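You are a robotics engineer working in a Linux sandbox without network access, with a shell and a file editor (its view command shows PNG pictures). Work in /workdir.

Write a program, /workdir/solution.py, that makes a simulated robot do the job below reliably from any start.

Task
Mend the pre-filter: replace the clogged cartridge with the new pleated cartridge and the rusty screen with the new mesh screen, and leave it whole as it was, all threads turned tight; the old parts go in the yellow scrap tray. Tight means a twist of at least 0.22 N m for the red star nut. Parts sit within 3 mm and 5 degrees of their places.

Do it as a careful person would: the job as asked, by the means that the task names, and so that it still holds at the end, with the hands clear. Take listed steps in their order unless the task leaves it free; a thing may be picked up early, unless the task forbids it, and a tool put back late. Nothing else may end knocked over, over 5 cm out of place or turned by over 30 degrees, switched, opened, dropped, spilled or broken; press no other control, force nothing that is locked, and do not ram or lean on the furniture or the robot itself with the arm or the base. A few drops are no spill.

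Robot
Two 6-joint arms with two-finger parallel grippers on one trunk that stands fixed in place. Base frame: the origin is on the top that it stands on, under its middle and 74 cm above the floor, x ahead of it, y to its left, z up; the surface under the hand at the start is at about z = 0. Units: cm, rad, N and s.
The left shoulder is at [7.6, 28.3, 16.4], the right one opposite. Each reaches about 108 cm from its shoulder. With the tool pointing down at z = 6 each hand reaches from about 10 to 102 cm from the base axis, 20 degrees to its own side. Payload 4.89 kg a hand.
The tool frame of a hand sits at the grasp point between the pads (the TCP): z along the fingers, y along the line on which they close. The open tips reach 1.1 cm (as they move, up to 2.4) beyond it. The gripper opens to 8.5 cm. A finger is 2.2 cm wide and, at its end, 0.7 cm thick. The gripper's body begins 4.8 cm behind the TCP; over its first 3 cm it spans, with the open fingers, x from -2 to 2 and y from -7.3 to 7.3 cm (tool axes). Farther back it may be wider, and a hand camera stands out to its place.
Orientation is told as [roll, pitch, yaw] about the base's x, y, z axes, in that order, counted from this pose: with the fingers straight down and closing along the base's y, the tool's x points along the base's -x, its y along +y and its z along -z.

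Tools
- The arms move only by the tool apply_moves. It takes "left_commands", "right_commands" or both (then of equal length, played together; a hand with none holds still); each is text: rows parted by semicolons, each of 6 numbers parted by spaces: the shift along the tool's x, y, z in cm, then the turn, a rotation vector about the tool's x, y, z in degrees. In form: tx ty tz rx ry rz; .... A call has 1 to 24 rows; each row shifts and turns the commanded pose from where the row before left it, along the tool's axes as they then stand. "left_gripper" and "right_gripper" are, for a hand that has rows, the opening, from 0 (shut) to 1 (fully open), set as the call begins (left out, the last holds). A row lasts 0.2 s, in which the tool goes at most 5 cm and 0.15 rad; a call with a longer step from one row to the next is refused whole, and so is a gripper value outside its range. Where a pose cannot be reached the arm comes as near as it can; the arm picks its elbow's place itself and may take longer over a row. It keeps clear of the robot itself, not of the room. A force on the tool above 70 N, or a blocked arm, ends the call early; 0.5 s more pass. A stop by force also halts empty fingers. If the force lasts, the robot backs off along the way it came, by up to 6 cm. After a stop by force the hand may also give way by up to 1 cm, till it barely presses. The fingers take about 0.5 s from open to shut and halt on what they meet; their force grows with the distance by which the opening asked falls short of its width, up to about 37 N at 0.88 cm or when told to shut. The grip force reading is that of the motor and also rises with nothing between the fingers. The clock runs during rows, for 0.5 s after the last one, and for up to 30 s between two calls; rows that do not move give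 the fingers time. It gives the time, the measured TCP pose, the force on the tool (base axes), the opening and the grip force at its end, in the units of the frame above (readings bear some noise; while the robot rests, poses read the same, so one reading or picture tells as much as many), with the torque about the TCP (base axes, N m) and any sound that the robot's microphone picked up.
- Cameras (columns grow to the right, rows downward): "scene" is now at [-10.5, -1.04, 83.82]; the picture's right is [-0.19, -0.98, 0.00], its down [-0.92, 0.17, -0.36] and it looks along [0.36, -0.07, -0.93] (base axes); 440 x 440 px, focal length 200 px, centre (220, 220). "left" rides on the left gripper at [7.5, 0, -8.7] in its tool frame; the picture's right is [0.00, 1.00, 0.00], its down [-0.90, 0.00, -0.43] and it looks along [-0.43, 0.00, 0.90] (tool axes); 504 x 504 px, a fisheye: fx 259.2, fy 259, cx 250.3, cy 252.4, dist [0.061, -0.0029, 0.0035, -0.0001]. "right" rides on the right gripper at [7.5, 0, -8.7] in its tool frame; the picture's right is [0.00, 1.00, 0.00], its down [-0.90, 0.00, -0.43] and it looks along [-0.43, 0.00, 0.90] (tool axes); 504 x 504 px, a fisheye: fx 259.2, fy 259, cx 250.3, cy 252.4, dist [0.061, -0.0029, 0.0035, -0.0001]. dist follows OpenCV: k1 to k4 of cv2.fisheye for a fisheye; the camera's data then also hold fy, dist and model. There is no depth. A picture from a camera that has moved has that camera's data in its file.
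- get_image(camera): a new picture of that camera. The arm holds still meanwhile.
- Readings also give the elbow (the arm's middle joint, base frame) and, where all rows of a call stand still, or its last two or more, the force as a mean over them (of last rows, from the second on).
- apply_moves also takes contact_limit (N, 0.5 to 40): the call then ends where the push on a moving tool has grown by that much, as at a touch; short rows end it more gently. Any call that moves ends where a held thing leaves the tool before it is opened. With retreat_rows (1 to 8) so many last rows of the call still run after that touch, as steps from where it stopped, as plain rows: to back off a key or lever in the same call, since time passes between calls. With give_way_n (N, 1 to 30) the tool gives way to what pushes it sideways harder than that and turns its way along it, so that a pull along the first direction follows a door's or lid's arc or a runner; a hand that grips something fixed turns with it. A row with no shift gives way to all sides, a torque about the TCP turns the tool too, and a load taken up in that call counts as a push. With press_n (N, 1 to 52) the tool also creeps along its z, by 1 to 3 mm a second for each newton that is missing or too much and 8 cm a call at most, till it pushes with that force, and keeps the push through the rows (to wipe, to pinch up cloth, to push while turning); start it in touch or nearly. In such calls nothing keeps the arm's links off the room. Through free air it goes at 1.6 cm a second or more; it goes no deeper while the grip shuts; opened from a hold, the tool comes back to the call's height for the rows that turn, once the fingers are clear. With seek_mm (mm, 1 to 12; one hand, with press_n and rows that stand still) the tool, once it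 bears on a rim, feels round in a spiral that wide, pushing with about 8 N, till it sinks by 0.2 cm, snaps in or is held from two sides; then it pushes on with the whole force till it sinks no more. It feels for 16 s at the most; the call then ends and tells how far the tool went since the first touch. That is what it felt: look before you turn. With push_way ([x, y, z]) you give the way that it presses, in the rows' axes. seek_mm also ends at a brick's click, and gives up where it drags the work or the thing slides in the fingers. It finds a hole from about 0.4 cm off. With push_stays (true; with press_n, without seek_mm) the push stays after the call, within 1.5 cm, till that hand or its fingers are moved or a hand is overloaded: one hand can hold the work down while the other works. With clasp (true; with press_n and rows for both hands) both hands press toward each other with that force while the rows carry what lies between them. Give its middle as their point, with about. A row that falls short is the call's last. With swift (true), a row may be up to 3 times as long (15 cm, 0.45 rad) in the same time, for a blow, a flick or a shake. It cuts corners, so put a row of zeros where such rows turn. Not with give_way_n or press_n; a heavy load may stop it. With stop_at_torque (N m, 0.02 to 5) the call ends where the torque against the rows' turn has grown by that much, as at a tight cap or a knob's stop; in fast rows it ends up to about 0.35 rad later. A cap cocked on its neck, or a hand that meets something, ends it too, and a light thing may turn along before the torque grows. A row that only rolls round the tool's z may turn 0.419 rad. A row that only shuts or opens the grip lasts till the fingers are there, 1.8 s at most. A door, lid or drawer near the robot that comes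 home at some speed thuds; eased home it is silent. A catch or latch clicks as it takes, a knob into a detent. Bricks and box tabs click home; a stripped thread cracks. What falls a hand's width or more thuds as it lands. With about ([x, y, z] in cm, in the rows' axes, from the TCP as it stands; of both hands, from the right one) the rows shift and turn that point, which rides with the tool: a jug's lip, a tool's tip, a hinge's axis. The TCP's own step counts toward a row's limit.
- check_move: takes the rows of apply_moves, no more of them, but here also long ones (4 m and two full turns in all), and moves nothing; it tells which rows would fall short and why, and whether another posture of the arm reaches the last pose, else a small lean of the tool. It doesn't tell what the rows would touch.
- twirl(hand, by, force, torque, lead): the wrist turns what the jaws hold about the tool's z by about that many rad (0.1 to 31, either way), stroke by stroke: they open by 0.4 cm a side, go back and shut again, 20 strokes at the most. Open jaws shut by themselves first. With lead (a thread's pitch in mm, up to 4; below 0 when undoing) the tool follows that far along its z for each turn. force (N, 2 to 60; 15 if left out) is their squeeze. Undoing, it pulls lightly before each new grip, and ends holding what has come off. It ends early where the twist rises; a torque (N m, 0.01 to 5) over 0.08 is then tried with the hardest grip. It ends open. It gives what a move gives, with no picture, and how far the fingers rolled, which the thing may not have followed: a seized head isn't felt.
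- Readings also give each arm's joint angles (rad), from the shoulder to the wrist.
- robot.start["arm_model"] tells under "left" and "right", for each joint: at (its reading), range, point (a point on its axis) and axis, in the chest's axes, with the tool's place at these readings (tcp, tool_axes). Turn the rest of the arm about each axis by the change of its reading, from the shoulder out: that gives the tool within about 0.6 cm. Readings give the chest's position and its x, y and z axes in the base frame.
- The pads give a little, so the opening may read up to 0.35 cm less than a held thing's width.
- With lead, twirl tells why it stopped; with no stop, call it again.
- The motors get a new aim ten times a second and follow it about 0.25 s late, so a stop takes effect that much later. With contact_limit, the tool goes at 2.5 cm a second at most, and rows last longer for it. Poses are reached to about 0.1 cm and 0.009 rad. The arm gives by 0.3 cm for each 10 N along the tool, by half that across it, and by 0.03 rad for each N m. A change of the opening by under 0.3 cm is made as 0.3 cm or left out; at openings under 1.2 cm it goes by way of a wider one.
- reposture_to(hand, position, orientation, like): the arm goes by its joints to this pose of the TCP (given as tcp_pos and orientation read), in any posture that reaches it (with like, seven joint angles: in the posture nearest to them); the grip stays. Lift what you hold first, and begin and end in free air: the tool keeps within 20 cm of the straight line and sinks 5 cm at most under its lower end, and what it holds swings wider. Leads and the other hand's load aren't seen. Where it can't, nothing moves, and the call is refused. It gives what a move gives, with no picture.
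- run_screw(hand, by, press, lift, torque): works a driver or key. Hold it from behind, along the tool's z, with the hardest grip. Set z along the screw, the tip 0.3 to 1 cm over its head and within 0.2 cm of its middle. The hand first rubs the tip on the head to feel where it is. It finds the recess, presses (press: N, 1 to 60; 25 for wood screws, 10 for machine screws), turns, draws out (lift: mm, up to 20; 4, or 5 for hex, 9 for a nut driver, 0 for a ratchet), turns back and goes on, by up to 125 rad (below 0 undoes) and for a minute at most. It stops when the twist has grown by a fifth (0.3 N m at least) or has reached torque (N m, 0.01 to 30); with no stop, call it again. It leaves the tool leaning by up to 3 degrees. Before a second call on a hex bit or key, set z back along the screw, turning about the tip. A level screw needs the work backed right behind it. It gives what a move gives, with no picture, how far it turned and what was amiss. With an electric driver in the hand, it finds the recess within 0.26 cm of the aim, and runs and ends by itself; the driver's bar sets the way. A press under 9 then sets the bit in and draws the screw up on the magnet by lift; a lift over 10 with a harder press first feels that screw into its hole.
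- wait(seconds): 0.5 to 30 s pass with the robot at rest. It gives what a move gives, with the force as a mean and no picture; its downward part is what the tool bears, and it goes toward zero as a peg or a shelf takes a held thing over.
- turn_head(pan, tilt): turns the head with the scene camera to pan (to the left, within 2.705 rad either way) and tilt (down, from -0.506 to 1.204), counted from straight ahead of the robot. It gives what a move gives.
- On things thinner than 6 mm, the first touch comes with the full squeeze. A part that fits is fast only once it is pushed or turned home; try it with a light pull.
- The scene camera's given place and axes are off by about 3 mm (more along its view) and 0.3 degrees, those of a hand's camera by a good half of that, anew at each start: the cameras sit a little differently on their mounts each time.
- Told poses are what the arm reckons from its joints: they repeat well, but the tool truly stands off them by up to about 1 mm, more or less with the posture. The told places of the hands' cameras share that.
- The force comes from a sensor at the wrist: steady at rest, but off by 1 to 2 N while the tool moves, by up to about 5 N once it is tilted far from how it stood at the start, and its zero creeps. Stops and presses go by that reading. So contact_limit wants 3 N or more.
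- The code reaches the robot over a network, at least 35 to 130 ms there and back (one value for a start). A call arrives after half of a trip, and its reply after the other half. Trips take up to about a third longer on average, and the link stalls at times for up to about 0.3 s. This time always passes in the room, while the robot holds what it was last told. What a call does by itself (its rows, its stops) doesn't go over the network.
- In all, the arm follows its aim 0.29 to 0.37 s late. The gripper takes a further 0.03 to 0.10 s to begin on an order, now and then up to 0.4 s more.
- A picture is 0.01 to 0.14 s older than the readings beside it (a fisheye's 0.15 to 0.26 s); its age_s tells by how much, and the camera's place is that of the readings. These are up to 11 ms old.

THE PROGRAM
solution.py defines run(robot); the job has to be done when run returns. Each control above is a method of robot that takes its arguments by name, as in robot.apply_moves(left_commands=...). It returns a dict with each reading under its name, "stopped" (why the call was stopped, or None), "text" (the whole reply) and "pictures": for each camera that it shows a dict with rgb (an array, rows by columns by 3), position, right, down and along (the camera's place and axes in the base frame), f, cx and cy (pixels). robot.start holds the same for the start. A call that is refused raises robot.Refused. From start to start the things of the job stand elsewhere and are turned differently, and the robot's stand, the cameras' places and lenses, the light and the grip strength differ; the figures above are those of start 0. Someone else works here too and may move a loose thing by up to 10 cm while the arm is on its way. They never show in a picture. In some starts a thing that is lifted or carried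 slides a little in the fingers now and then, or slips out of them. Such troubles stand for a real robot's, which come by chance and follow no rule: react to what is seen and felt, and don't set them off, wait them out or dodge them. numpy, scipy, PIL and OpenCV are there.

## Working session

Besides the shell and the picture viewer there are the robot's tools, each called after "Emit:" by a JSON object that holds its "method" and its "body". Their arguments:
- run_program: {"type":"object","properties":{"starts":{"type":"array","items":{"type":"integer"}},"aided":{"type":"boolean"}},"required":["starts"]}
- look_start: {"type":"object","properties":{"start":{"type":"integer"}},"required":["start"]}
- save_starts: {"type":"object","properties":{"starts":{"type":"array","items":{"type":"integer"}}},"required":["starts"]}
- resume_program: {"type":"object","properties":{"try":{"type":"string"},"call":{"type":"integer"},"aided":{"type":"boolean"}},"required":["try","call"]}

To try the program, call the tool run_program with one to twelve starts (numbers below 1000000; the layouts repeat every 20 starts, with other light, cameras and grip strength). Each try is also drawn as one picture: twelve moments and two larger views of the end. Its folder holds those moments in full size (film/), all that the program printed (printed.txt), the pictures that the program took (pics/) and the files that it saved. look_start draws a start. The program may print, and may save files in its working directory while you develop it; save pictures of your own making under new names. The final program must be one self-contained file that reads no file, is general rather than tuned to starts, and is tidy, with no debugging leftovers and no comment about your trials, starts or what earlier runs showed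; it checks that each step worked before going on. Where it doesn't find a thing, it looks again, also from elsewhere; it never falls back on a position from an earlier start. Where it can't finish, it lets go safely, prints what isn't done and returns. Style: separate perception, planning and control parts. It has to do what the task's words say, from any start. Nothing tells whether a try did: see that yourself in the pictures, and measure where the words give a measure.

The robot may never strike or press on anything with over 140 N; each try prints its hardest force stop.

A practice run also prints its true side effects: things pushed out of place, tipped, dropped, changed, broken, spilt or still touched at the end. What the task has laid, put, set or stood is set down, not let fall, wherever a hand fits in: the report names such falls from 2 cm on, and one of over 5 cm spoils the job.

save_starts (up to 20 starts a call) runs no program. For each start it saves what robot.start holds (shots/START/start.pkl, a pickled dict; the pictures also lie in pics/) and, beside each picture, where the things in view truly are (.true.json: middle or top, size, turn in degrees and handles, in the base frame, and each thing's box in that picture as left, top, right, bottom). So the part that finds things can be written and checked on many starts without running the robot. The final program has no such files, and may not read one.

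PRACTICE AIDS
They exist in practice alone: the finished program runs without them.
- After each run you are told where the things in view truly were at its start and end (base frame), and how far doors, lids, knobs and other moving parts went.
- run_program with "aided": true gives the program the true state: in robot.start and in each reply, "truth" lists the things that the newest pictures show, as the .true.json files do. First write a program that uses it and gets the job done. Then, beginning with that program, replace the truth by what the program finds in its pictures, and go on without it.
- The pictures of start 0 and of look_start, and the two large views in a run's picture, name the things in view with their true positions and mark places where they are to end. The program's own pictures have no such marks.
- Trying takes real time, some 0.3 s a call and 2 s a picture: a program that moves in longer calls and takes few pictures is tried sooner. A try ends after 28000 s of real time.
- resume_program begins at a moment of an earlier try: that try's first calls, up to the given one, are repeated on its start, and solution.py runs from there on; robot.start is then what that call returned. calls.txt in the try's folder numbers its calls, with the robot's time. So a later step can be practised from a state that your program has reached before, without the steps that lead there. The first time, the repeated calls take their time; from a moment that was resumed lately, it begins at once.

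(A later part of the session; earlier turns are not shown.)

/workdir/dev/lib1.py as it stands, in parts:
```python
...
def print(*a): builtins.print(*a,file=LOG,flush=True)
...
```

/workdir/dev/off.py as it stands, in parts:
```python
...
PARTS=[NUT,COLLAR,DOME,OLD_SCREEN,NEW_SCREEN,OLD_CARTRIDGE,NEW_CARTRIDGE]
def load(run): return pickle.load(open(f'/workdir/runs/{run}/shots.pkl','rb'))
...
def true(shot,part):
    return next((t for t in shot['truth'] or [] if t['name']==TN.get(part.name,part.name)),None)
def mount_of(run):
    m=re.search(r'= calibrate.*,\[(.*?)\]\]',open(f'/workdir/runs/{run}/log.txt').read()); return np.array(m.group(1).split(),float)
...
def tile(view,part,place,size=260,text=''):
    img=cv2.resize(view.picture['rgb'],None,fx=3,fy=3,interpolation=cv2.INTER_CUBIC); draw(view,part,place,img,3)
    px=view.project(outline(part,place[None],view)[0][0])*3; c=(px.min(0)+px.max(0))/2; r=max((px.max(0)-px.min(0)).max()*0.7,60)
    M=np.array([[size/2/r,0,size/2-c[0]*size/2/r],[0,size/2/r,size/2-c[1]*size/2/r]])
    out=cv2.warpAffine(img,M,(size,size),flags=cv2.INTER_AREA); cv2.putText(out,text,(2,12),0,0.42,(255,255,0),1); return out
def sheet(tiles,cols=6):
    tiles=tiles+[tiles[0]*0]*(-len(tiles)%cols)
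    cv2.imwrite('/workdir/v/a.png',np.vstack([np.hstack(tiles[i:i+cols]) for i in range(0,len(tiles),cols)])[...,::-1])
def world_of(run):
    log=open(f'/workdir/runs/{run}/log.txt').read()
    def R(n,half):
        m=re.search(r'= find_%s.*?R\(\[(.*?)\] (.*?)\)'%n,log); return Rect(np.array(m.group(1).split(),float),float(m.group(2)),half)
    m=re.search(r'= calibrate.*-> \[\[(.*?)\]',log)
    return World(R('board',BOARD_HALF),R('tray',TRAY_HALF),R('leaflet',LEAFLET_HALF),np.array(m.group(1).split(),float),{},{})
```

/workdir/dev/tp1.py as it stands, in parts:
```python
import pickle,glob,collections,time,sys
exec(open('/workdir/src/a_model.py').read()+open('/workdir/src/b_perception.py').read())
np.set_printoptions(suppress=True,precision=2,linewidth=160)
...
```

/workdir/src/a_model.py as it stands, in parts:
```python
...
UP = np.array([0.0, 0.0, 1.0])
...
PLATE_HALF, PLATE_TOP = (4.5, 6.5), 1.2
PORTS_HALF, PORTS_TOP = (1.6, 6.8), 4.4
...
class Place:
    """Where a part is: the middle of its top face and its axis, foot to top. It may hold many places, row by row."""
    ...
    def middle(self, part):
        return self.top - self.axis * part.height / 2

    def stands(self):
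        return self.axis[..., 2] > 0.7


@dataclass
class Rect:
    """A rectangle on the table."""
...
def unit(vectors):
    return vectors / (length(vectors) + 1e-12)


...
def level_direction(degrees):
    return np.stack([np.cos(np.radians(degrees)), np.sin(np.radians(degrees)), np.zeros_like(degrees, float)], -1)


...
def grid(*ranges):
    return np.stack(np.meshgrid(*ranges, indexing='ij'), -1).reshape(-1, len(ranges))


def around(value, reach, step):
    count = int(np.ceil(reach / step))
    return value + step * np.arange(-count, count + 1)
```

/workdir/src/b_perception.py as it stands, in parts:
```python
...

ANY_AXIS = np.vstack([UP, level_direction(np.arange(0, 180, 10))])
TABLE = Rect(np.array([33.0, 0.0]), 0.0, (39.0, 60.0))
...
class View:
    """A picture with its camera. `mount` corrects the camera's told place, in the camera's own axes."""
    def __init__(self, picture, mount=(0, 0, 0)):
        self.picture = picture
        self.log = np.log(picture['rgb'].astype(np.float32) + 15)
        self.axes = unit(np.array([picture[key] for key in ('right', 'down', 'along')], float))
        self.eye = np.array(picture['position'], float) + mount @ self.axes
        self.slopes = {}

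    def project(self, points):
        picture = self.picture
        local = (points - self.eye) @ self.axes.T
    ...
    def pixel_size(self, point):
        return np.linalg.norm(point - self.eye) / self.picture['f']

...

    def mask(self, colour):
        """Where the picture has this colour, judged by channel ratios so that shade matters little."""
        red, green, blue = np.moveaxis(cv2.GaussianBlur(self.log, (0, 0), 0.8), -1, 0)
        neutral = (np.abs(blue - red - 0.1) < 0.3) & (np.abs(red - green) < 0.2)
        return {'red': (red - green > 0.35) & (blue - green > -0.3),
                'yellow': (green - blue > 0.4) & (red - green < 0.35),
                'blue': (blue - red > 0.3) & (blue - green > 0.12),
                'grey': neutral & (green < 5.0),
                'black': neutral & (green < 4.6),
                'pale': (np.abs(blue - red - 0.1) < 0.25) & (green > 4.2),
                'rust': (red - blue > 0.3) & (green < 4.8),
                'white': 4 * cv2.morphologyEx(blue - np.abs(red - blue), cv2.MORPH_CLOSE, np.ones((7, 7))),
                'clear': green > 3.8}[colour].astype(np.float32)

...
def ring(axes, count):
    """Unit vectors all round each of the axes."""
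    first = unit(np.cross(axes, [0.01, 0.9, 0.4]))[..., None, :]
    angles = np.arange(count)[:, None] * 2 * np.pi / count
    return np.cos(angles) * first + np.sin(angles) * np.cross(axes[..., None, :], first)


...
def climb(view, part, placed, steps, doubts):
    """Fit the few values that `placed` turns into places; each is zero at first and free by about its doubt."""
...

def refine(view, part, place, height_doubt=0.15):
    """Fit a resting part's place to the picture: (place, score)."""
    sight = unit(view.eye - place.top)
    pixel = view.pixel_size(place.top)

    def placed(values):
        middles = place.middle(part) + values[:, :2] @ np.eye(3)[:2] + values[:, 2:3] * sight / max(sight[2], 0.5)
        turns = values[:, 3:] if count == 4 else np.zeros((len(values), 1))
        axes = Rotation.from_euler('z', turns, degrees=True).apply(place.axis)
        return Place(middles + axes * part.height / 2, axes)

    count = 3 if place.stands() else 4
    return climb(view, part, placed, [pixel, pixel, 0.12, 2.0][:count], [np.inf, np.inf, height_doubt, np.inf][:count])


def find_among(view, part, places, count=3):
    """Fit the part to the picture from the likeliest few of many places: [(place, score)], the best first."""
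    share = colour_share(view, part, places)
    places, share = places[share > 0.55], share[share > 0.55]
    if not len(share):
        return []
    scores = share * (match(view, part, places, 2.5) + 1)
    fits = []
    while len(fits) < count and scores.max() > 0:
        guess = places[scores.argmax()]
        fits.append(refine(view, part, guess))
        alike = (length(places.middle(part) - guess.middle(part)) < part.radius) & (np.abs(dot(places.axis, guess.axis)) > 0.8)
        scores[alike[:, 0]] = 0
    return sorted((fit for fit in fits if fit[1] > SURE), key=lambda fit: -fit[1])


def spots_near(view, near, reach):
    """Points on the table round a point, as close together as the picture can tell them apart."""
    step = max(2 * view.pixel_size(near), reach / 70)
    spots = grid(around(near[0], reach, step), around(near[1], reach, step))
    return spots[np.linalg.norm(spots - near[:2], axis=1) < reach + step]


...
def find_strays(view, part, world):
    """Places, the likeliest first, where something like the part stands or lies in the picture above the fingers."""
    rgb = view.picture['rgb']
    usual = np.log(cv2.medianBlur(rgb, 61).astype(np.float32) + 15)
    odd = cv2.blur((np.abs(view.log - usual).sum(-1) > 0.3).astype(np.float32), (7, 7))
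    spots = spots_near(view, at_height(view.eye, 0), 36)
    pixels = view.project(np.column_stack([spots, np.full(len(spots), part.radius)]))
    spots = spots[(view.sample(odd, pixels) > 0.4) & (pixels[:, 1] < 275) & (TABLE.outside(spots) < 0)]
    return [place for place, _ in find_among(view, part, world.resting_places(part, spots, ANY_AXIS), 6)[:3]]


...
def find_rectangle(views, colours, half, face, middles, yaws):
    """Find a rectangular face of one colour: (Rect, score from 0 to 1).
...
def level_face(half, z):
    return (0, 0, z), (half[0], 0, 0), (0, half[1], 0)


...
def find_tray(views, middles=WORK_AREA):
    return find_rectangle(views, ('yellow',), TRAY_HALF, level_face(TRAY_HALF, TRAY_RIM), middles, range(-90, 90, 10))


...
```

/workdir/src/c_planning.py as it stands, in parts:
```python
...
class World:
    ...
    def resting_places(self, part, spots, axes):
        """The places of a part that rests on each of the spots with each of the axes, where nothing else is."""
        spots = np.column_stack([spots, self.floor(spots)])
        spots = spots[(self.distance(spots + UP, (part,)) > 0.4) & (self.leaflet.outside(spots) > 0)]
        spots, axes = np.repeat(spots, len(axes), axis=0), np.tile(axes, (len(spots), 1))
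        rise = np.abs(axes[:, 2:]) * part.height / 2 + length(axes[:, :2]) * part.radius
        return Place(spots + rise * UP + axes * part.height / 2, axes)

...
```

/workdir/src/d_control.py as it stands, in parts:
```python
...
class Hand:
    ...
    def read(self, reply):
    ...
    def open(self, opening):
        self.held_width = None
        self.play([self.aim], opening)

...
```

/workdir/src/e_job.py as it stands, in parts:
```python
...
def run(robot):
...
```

View /workdir/v/a.png

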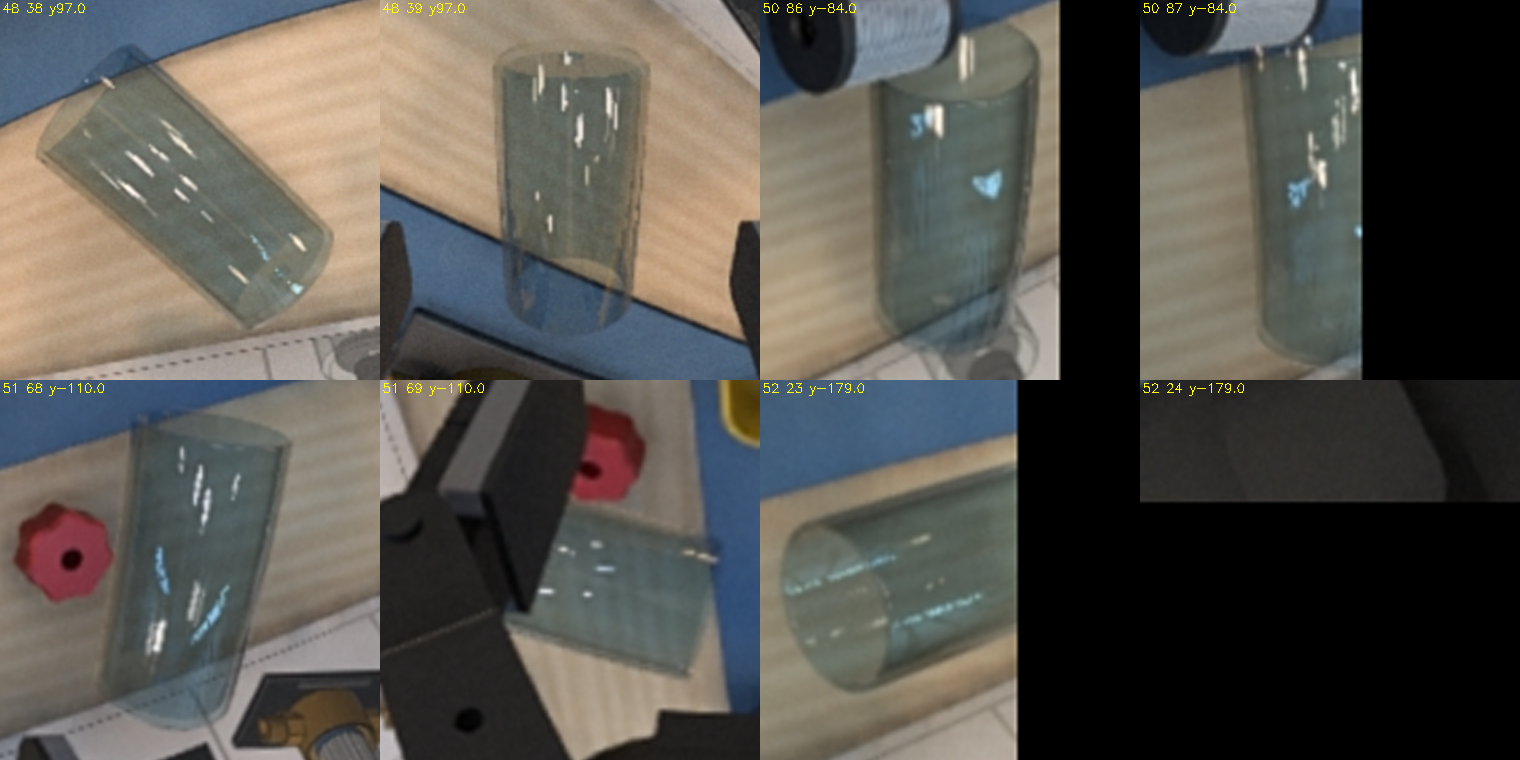

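```bash
cd /workdir; cp -r src src_v2; python - <<'E'
import re
p='src/b_perception.py'; s=open(p).read()
old=s[s.index("def refine("):s.index("def find_among(")]
new='''def refine(view, part, place, height_doubt=0.15):
    """Fit a resting part's place to the picture: (place, score). One that is not upright may lean on something."""
    sight, tilts = unit(view.eye - place.top), ring(place.axis, 4)[:2]
    pixel = view.pixel_size(place.top)

    def placed(values):
        values = np.pad(values, ((0, 0), (0, 5 - count)))
        middles = place.middle(part) + values[:, :2] @ np.eye(3)[:2] + values[:, 2:3] * sight / max(sight[2], 0.5)
        axes = unit(place.axis + values[:, 3:] @ tilts)
        return Place(middles + axes * part.height / 2, axes)

    count = 3 if place.upright() else 5
    doubts = [np.inf, np.inf, height_doubt if count == 3 else 0.6, 0.3, 0.3]
    return climb(view, part, placed, [pixel, pixel, 0.12, 0.04, 0.04][:count], doubts[:count])


'''
s=s.replace(old,new)
s=s.replace("ANY_AXIS = np.vstack([UP, level_direction(np.arange(0, 180, 10))])","""STANDING_OR_LYING = np.vstack([UP, level_direction(np.arange(0, 180, 10))])
ANY_AXIS = np.vstack([STANDING_OR_LYING, *(unit(level_direction(np.arange(0, 360, step)) + rise * UP)
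                                           for rise, step in ((2.4, 45), (1.0, 30), (0.4, 20)))])""")
s=s.replace("world.resting_places(part, spots, ANY_AXIS), 6)","world.resting_places(part, spots, STANDING_OR_LYING), 6)")
open(p,'w').write(s)
p='src/a_model.py'; s=open(p).read()
s=s.replace('''    def stands(self):
        return self.axis[..., 2] > 0.7
''','''    def stands(self):
        return np.abs(self.axis[..., 2]) > 0.7

    def upright(self):
        return np.abs(self.axis[..., 2]) > 0.99
''')
open(p,'w').write(s)
E
cat > dev/r4.py <<'E'
exec(open('/workdir/dev/off.py').read())
SURE=0.0
from multiprocessing import Pool
def job(run):
    S=load(run); m=mount_of(run); W=world_of(run); out=[]; seen=set(); log=open(f'runs/{run}/log.txt').read(); tiles=[]
    for mm in re.finditer(r'> inspect (.*?) \[(.*?)\]\n(?:(?!> inspect).*\n)*?.*?= find_part V(\d+)',log):
        part=next(p for p in PARTS if p.name==mm.group(1)); spot=np.array(mm.group(2).split(),float); i=int(mm.group(3))
        key=(part.name,tuple(np.round(spot/2)))
        if key in seen: continue
        seen.add(key)
        s=S[i]; v=View(s['pic'],m); t=true(s,part); t0=time.time()
        W.loose={p:Place(np.array(true(s,p)['centre'])+UP*p.height/2,UP) for p in PARTS if true(s,p) and true(s,p)['tilt']%180==0 and p is not part}
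        fits=find_among(v,part,W.resting_places(part,spots_near(v,spot,2.5),ANY_AXIS),4)
        if not fits: out.append('%s %d %s none %s'%(run[-2:],i,part.name[:4],t and t['centre'])); continue
        pl,sc=fits[0]; e=t and (pl.middle(part)-t['centre'])
        out.append('%s %3d %s %s sc %.2f tilt %2.0f/%s err %s %.1fs'%(run[-2:],i,part.name[:4],'TRUE ' if t and np.linalg.norm(e)<2.5 else 'false' if t else '?    ',sc,np.degrees(np.arccos(abs(pl.axis[2]))),t and t['tilt'],None if t is None else e.round(1),time.time()-t0))
        tiles.append(tile(v,part,pl,190,'%s %d %s %.2f'%(run[-2:],i,part.name[:4],sc)))
    return out,tiles
R=Pool(2).map(job,[r.split('/')[1] for r in sorted(glob.glob('runs/012_*'))])
print('\n'.join(sum((r[0] for r in R),[]))); sheet(sum((r[1] for r in R),[]),8)
E
python dev/r4.py
```

```text
47  13 star TRUE  sc 0.84 tilt 38/180 err [ 0.3 -0.1  1.3] 1.3s
47  23 mesh TRUE  sc 0.70 tilt 89/90 err [-0.1  0.  -0.1] 1.8s
47  40 plea ?     sc 0.69 tilt 81/None err None 1.6s
47  45 coll ?     sc 0.47 tilt 37/None err None 1.7s
47  50 dome ?     sc 0.56 tilt 77/None err None 2.3s
47  54 dome ?     sc 0.58 tilt 69/None err None 2.2s
47  57 dome ?     sc 0.53 tilt 77/None err None 2.6s
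47  86 rust ?     sc 0.38 tilt 14/None err None 0.9s
47  87 rust ?     sc 0.68 tilt 87/None err None 1.4s
48  13 star ?     sc 0.72 tilt 36/None err None 1.3s
48  26 plea TRUE  sc 0.60 tilt  7/180 err [0.1 0.3 0.1] 1.2s
48  38 dome TRUE  sc 0.27 tilt 88/90 err [-0.1 -0.  -0.3] 2.7s
48  41 dome false sc 0.60 tilt 68/90 err [-10.1 -22.8   2.5] 1.9s
48 46 coll none [19.6, -11.2, 1.1]
48  47 coll false sc 0.43 tilt 87/0 err [-18.4  13.9  -0.3] 2.1s
48  51 mesh TRUE  sc 0.72 tilt 89/90 err [ 0.6  0.1 -1.6] 1.7s
48  56 rust TRUE  sc 0.44 tilt 18/180 err [0.5 0.3 0.4] 1.3s
49  13 plea TRUE  sc 0.86 tilt 90/91 err [ 0.5 -0.  -1.3] 1.9s
49  26 star TRUE  sc 0.86 tilt 35/21 err [-0.2  0.   0.1] 1.2s
49  39 mesh TRUE  sc 0.70 tilt 90/90 err [-0.1  0.   0.1] 1.6s
49  44 coll false sc 0.50 tilt 90/90 err [-25.  -32.3   1.8] 1.1s
50  13 star TRUE  sc 0.82 tilt 32/180 err [ 0.2 -0.3  0.7] 1.5s
50  26 plea TRUE  sc 0.61 tilt 20/160 err [-0.   0.1 -0.2] 1.0s
50  39 plea TRUE  sc 0.63 tilt 20/160 err [-0.   0.1 -0.2] 1.1s
50  56 coll ?     sc 0.46 tilt 87/None err None 0.5s
50 58 coll none [21.0, 14.4, 1.1]
50  60 coll false sc 0.38 tilt 84/0 err [ -0.2 -14.2   1.1] 1.3s
50  61 coll false sc 0.36 tilt 84/0 err [ -0.3 -12.8   1.2] 1.6s
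50 66 mesh none [25.6, 2.9, 2.6]
50  67 mesh TRUE  sc 0.59 tilt 88/90 err [ 0.2 -0.1 -0.7] 1.8s
50  86 dome false sc 0.33 tilt 79/94 err [-17.  -22.3   1.5] 2.2s
50  87 dome false sc 0.55 tilt 68/94 err [ -8.8 -25.7   2.3] 1.7s
50  93 clog false sc 0.49 tilt 88/180 err [ 47.2 -38.8  74.9] 1.6s
51  13 coll TRUE  sc 0.58 tilt  0/180 err [-0.1  0.   0.1] 0.9s
51  26 plea TRUE  sc 0.80 tilt 90/90 err [ 0.4  0.  -1.4] 2.1s
51  31 mesh TRUE  sc 0.66 tilt 34/40 err [-0.1 -0.1 -0.3] 1.7s
51  35 mesh TRUE  sc 0.64 tilt 34/40 err [-0.1 -0.1 -0.3] 1.4s
51  48 mesh false sc 0.22 tilt 72/40 err [  9.6 -10.5  -0.5] 0.8s
51 60 mesh none [25.0, 11.8, 3.6]
51 61 mesh none [25.0, 11.8, 3.6]
51  68 dome false sc 0.60 tilt 69/93 err [ -9.9 -13.3   2.2] 1.6s
51  71 dome false sc 0.61 tilt 71/93 err [-20.5 -13.5   2.3] 1.5s
51  76 dome false sc 0.58 tilt 77/93 err [-18.1 -13.1   2.3] 2.2s
51  80 star TRUE  sc 0.74 tilt  0/0 err [-0.1 -0.1 -0. ] 1.2s
51  91 clog TRUE  sc 0.84 tilt 90/90 err [ 0.5 -0.2 -1.5] 1.7s
51  97 clog TRUE  sc 0.83 tilt 90/90 err [ 0.4 -0.3 -1.5] 1.6s
52  13 star TRUE  sc 0.83 tilt 37/180 err [0.3 0.1 1.2] 1.4s
52  23 dome false sc 0.59 tilt 69/90 err [ -8.  -24.4   2.5] 1.8s
52  28 plea TRUE  sc 0.69 tilt 84/91 err [-0.2 -0.1  0.1] 1.9s
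52  48 mesh TRUE  sc 0.49 tilt 22/180 err [ 0.7 -0.2  0.3] 1.5s
52  56 coll TRUE  sc 0.60 tilt  0/0 err [-0.  -0.1  0.1] 0.7s
52  60 coll false sc 0.34 tilt 89/90 err [-14.2  -0.8  -0.3] 0.4s
52  61 coll false sc 0.30 tilt 88/90 err [-8.2 -1.2 -0.6] 0.8s
52  62 coll false sc 0.34 tilt 87/90 err [-12.8  -0.9  -0.1] 1.2s
52  64 coll false sc 0.37 tilt 84/90 err [-5.  10.9  0.5] 1.1s
52  72 clog TRUE  sc 0.63 tilt 14/0 err [ 0.2 -0.6  0.1] 1.0s
```

View /workdir/v/a.png

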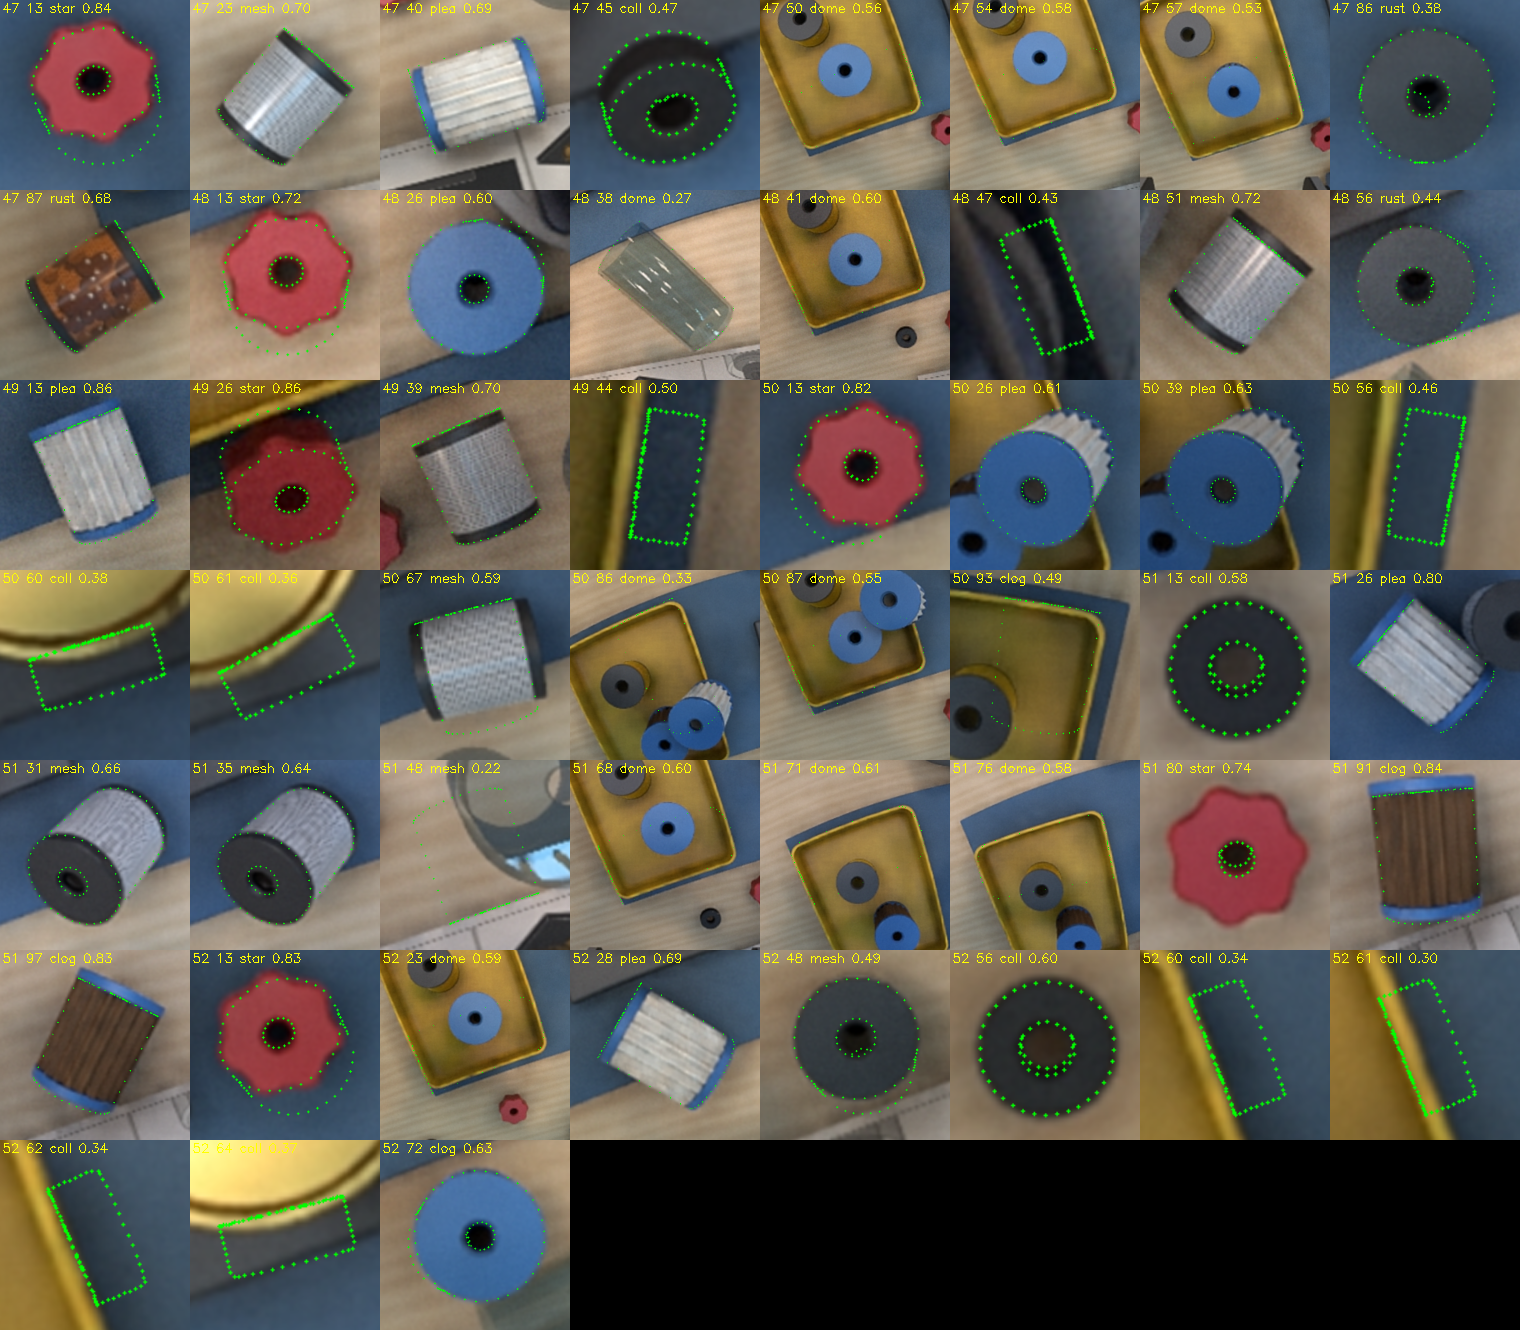

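```bash
cd /workdir; python - <<'E'
p='src/b_perception.py'; s=open(p).read()
s=s.replace("        self.slopes = {}\n\n","        self.slopes = {}\n        self.fresh = None       # where it shows something new (0 to 1), once it has been compared\n\n")
s=s.replace('''    def mask(self, colour):''','''    def compare(self, earlier=None):
        """Note what differs from an earlier view from the same place or, without one, from its surroundings."""
        earlier = earlier or View({**self.picture, 'rgb': cv2.medianBlur(self.picture['rgb'], 61)}, self.mount)
        points = grid(around(self.eye[0], 20, 10), around(self.eye[1], 40, 10), [0])
        warp, _ = cv2.findHomography(earlier.project(points), self.project(points))
        usual = cv2.warpPerspective(earlier.log, warp, self.log.shape[1::-1], borderMode=cv2.BORDER_REPLICATE)
        change = cv2.GaussianBlur(self.log - usual, (0, 0), 1.0)
        self.fresh = np.clip(np.abs(change - np.median(change, axis=(0, 1))).max(-1) / 0.1 - 0.6, 0, 1)
        return self

    def mask(self, colour):''')
s=s.replace("        self.picture = picture\n        self.log","        self.picture, self.mount = picture, mount\n        self.log")
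open(p,'w').write(s)
E
cat > dev/r5.py <<'E'
exec(open('/workdir/dev/off.py').read())
tiles=[]
for run,a,b in (('012_start48',25,37),('012_start48',25,45),('012_start50',12,85),('012_start47',12,None),('012_start52',12,22),('012_start51',12,67)):
    S=load(run); m=mount_of(run)
    if b is None: b=[i for i,s in enumerate(S) if 'search:dome' in s['tag'] and 'insp' not in s['tag'] and np.linalg.norm(np.array(s['pic']['position'])-S[a]['pic']['position'])<1]; b=b[0] if b else a
    A,B=View(S[a]['pic'],m),View(S[b]['pic'],m); print(run,a,b,A.eye-B.eye,np.degrees(np.abs(A.axes-B.axes).max()))
    if np.linalg.norm(A.eye-B.eye)>1: continue
    B.compare(A)
    tiles+= [B.picture['rgb'][:260,60:440], np.dstack([B.fresh[:260,60:440]*255]*3).astype(np.uint8)]
sheet(tiles,4)
E
python dev/r5.py
```

```text
012_start48 25 37 [ 0.03 -0.05  0.12] 0.13659236041269118
012_start48 25 45 [ 0.02 -0.05  0.2 ] 0.286481261835122
012_start50 12 85 [-0.17  0.03 -0.01] 0.29794206603263573
012_start47 12 12 [0. 0. 0.] 0.0
012_start52 12 22 [-18.04  20.02   0.06] 0.4469021232442852
012_start51 12 67 [ 0.02 24.04 -0.1 ] 0.23135325816701507
```

View /workdir/v/a.png

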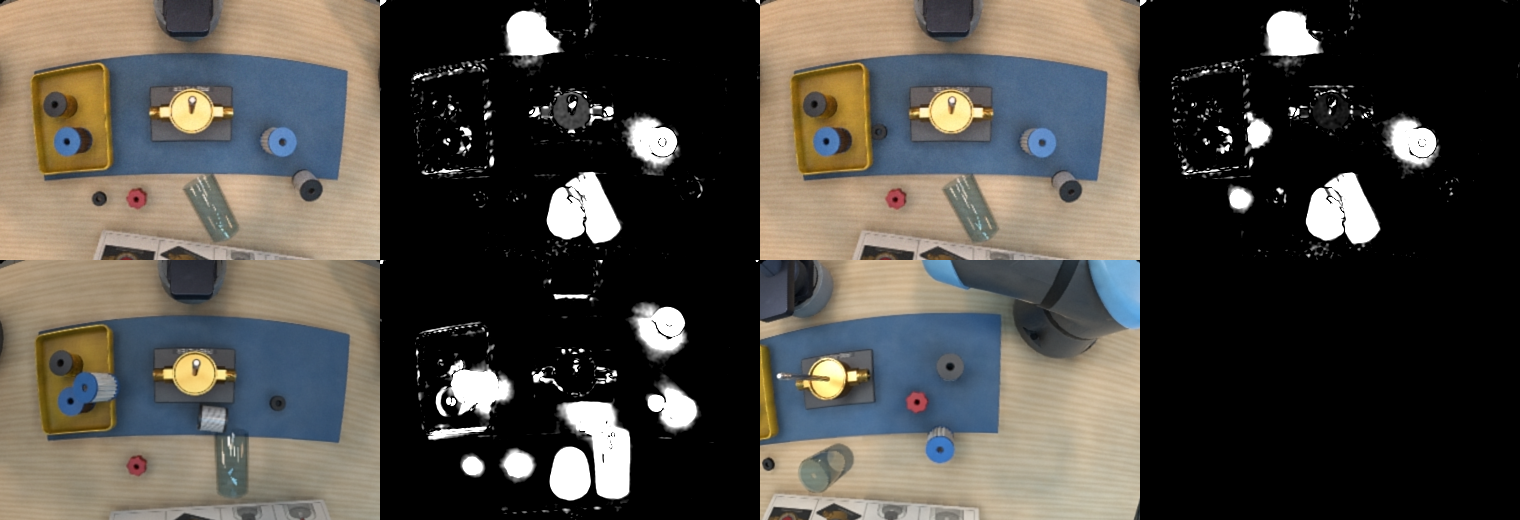

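```bash
cd /workdir; grep -h "find_rod_tip" runs/01[01]_*/log.txt runs/009_*/log.txt | awk '{print ($0 ~ /-> None/) ? "none" : "ok"}' | sort | uniq -c; awk '/@@ drop clogged/{f=1} f' runs/012_start52/log.txt | grep -A32 "> transfer" | cut -c1-190 | head -36; cat > dev/r6.py <<'E'
exec(open('/workdir/dev/off.py').read())
for run in [r.split('/')[1] for r in sorted(glob.glob('runs/011_*')+glob.glob('runs/012_*'))]:
    S=load(run); m=mount_of(run); W=world_of(run); out=[]
    for i,s in enumerate(S[:12]):
        if 'scrap' in s['tag']:
            r,sc=find_tray([View(s['pic'],m)],W.tray.centre+grid(*2*[around(0,12,1.5)])); out.append('T%s %.0f %.2f'%((r.centre-W.tray.centre).round(1),r.yaw-W.tray.yaw,sc))
    k=0
    for i,s in enumerate(S):
        if (i==0 or s['tag'].split('/')[-1].startswith('search')) and k<3 and abs(s['pic']['position'][1])<25 and s['pic']['position'][0]<25:
            k+=1; r,sc=find_rectangle([View(s['pic'],m)],('grey',),PLATE_HALF,level_face(PLATE_HALF,PLATE_TOP),W.rod+grid(*2*[around(0,12,1.0)]),range(-30,31,10)); out.append('P%s %.2f'%((r.centre-W.rod).round(1),sc))
    print(run[-2:],' '.join(out))
E
python dev/r6.py
```

```text
     37 ok
> transfer clogged cartridge _
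> pick_up clogged cartridge
> come_over clogged cartridge _ 8.60
> travel [Q([29.93  1.42 12.68] h-90 [ 0. 40.  0.])] 6.96
   #460 t650 appl{gripper: 0.82} p[29.83,1.41,12.67] F[0.3,1.3,1.3] Tz-0.01 w6.99  
< come_over [P([ 1.03  0.   -0.99] [ 0.64  0.   -0.77]),P([29.93  1.57  5.5 ] [0. 0. 1.]),Q([29.93  1.42  4.08] h-90 [ 0. 40.  0.])]
> approach clogged cartridge P([ 1.03  0.   -0.99] [ 0.64  0.   -0.77]) P([29.93  1.57  5.5 ] [0. 0. 1.]) -90.00
   #461 shot 73
  = find_part V73 clogged cartridge -> P([29.96  1.63  5.5 ] [0. 0. 1.]) TRUE [30.0, 1.7, 2.8] top5.5 tilt0
   #462 t652 appl p[29.87,1.5,8.73] F[-0.6,0.7,1.6] Tz-0.09 w6.99  
   #463 shot 74
  = find_part V74 clogged cartridge -> P([29.97  1.63  5.5 ] [0. 0. 1.]) TRUE [30.0, 1.7, 2.8] top5.5 tilt0
   #464 t653 appl p[29.86,1.5,8.74] F[-0.5,0.6,1.5] Tz-0.07 w6.99  
   #465 t655 appl{contact_limit: 5.0} p[29.87,1.47,7.07] F[0.2,1.0,1.2] Tz-0.02 w6.99 STOP in row 6 (left hand): the force on the tool changed by as much as was asked; the commanded p 
   #466 t656 appl p[29.85,1.47,13.06] F[0.0,0.5,1.1] Tz-0.07 w6.99  
> come_over clogged cartridge _ 8.60
> travel [Q([29.97  1.48 12.68] h-90 [ 0. 40.  0.])] 6.96
   #469 t660 appl{gripper: 0.82} p[29.99,1.44,12.63] F[-0.4,1.4,0.9] Tz-0.09 w6.99  
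< come_over [P([ 1.03  0.   -0.99] [ 0.64  0.   -0.77]),P([29.97  1.63  5.5 ] [0. 0. 1.]),Q([29.97  1.48  4.08] h-90 [ 0. 40.  0.])]
> approach clogged cartridge P([ 1.03  0.   -0.99] [ 0.64  0.   -0.77]) P([29.97  1.63  5.5 ] [0. 0. 1.]) -90.00
   #470 shot 75
  = find_part V75 clogged cartridge -> P([29.96  1.63  5.5 ] [0. 0. 1.]) TRUE [30.0, 1.7, 2.8] top5.5 tilt0
   #471 t661 appl p[29.95,1.45,8.68] F[-0.3,0.9,1.6] Tz-0.05 w6.99  
   #472 shot 76
  = find_part V76 clogged cartridge -> P([29.96  1.64  5.5 ] [0. 0. 1.]) TRUE [30.0, 1.7, 2.8] top5.5 tilt0
   #473 t663 appl p[29.95,1.45,8.68] F[-0.2,1.1,1.7] Tz-0.04 w6.99  
   #474 t664 appl{contact_limit: 5.0} p[29.92,1.4,7.1] F[-0.9,0.9,2.2] Tz-0.05 w6.96 STOP in row 6 (left hand): the force on the tool changed by as much as was asked; the commanded p 
   #475 t666 appl p[29.94,1.42,13.07] F[-0.1,0.2,0.1] Tz-0.07 w6.99  
> come_over clogged cartridge _ 8.60
> travel [Q([29.96  1.49 12.68] h-90 [ 0. 40.  0.])] 6.96
   #478 t669 appl{gripper: 0.82} p[29.95,1.58,12.71] F[0.1,1.6,1.0] Tz-0.02 w6.99  
< come_over [P([ 1.03  0.   -0.99] [ 0.64  0.   -0.77]),P([29.96  1.64  5.5 ] [0. 0. 1.]),Q([29.96  1.49  4.08] h-90 [ 0. 40.  0.])]
> approach clogged cartridge P([ 1.03  0.   -0.99] [ 0.64  0.   -0.77]) P([29.96  1.64  5.5 ] [0. 0. 1.]) -90.00
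40 T[-0.2 -0.9] -6 0.46 T[-0.4 -0.6] 0 0.86 P[-0.1  0.6] 0.66
42 T[-0.2 -0.5] -0 0.46 T[-0.5 -0.1] -1 0.75 P[-0.1  0.4] 0.80
43 T[0.4 0.4] 3 0.46 T[-0.1  0.1] 4 0.78 P[ 0. -0.] 0.89
44 T[-0.  0.] -3 0.46 T[-0.2  0.1] 2 0.88 P[-0.2  0.3] 0.66
45 T[ 0.1 -1.4] -0 0.54 T[ 0.3 -1.2] 3 0.68 P[-0.4  0.2] 0.75
46 T[0.  0.1] -4 0.46 T[-0.   0.1] 0 0.89 P[-0.2  0.4] 0.89
47 T[0.5 0.4] 4 0.54 T[0.4 0.4] 4 0.71 P[-0.4  0.2] 0.76 P[-0.3 -0.2] 0.87 P[-0.4 -0.3] 0.83
48 T[0.2 0.1] 0 0.50 T[-0.2  0.3] 4 0.71 P[-0.6  0.4] 0.56 P[-5.6 -6.7] 0.67 P[-5.6 -7. ] 0.58
49 T[-0.   0.2] -2 0.46 T[-0.1  0.1] 1 0.89 P[-0.2  0.4] 0.76 P[-0.1 -0.2] 0.78 P[-0.1  0.6] 0.65
50 T[ 0.1 -0. ] 1 0.50 T[-0.2  0. ] 2 0.71 P[-0.1  0.4] 0.88 P[-0.2  0. ] 0.84 P[-0.1 -0.2] 0.91
51 T[-0.1 -0.3] -4 0.53 T[-0.1  0. ] 2 0.71 P[-0.1  0.1] 0.81 P[-0.3 -0.2] 0.92 P[-0.3  0. ] 0.89
52 T[0.1 0.3] -0 0.50 T[-0.4  0. ] -2 0.75 P[-0.3  0.3] 0.78 P[-0.1 -0.2] 0.75 P[-0.4 -0.1] 0.46
```

```bash
cd /workdir; cat > dev/r6.py <<'E'
exec(open('/workdir/dev/off.py').read())
for run in [r.split('/')[1] for r in sorted(glob.glob('runs/011_*')+glob.glob('runs/012_*'))]:
    S=load(run); m=mount_of(run); W=world_of(run); out=[]
    k=0
    for i,s in enumerate(S):
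        if (i==0 or s['tag'].split('/')[-1].startswith('search')) and k<4 and abs(s['pic']['position'][1])<25 and s['pic']['position'][0]<25:
            k+=1; r,sc=find_rectangle([View(s['pic'],m)],('yellow',),PORTS_HALF,level_face((1.3,6.6),3.2),W.rod+grid(*2*[around(0,12,1.0)]),range(-30,31,10)); out.append('P%s %.2f'%((r.centre-W.rod).round(1),sc))
    print(run[-2:],' '.join(out))
E
python dev/r6.py
```

```text
40 P[3.5 0.3] 0.35
42 P[-0.2  9.2] 0.36
43 P[3.4 0.2] 0.35
44 P[-3.6  0.1] 0.29
45 P[-0.1  9. ] 0.34
46 P[-1.4  8.2] 0.37
47 P[-2.2 -0.5] 0.30 P[ 0.5 -0.2] 0.42 P[ 0.2 -0.2] 0.35 P[-0.1  0.6] 0.41
48 P[-0.5  9. ] 0.33 P[-0.1 -1.1] 0.46 P[0.1 0.1] 0.41 P[ -0.9 -11.9] 0.37
49 P[-1.7  8.9] 0.36 P[-0.1  0.6] 0.39 P[-0.1 -0.3] 0.36 P[0.2 0.4] 0.40
50 P[-2.2 -0.5] 0.35 P[ 0.  -0.4] 0.38 P[-0.4  0.6] 0.44 P[0.5 0. ] 0.39
51 P[-1.1 -0.7] 0.26 P[0.6 0. ] 0.36 P[ 0.4 -0.1] 0.34 P[-0.7 -0.8] 0.34
52 P[ 2.1 -0.4] 0.29 P[-0.2  0.6] 0.45 P[-0.1  0.6] 0.41 P[-0.   0.6] 0.42
```

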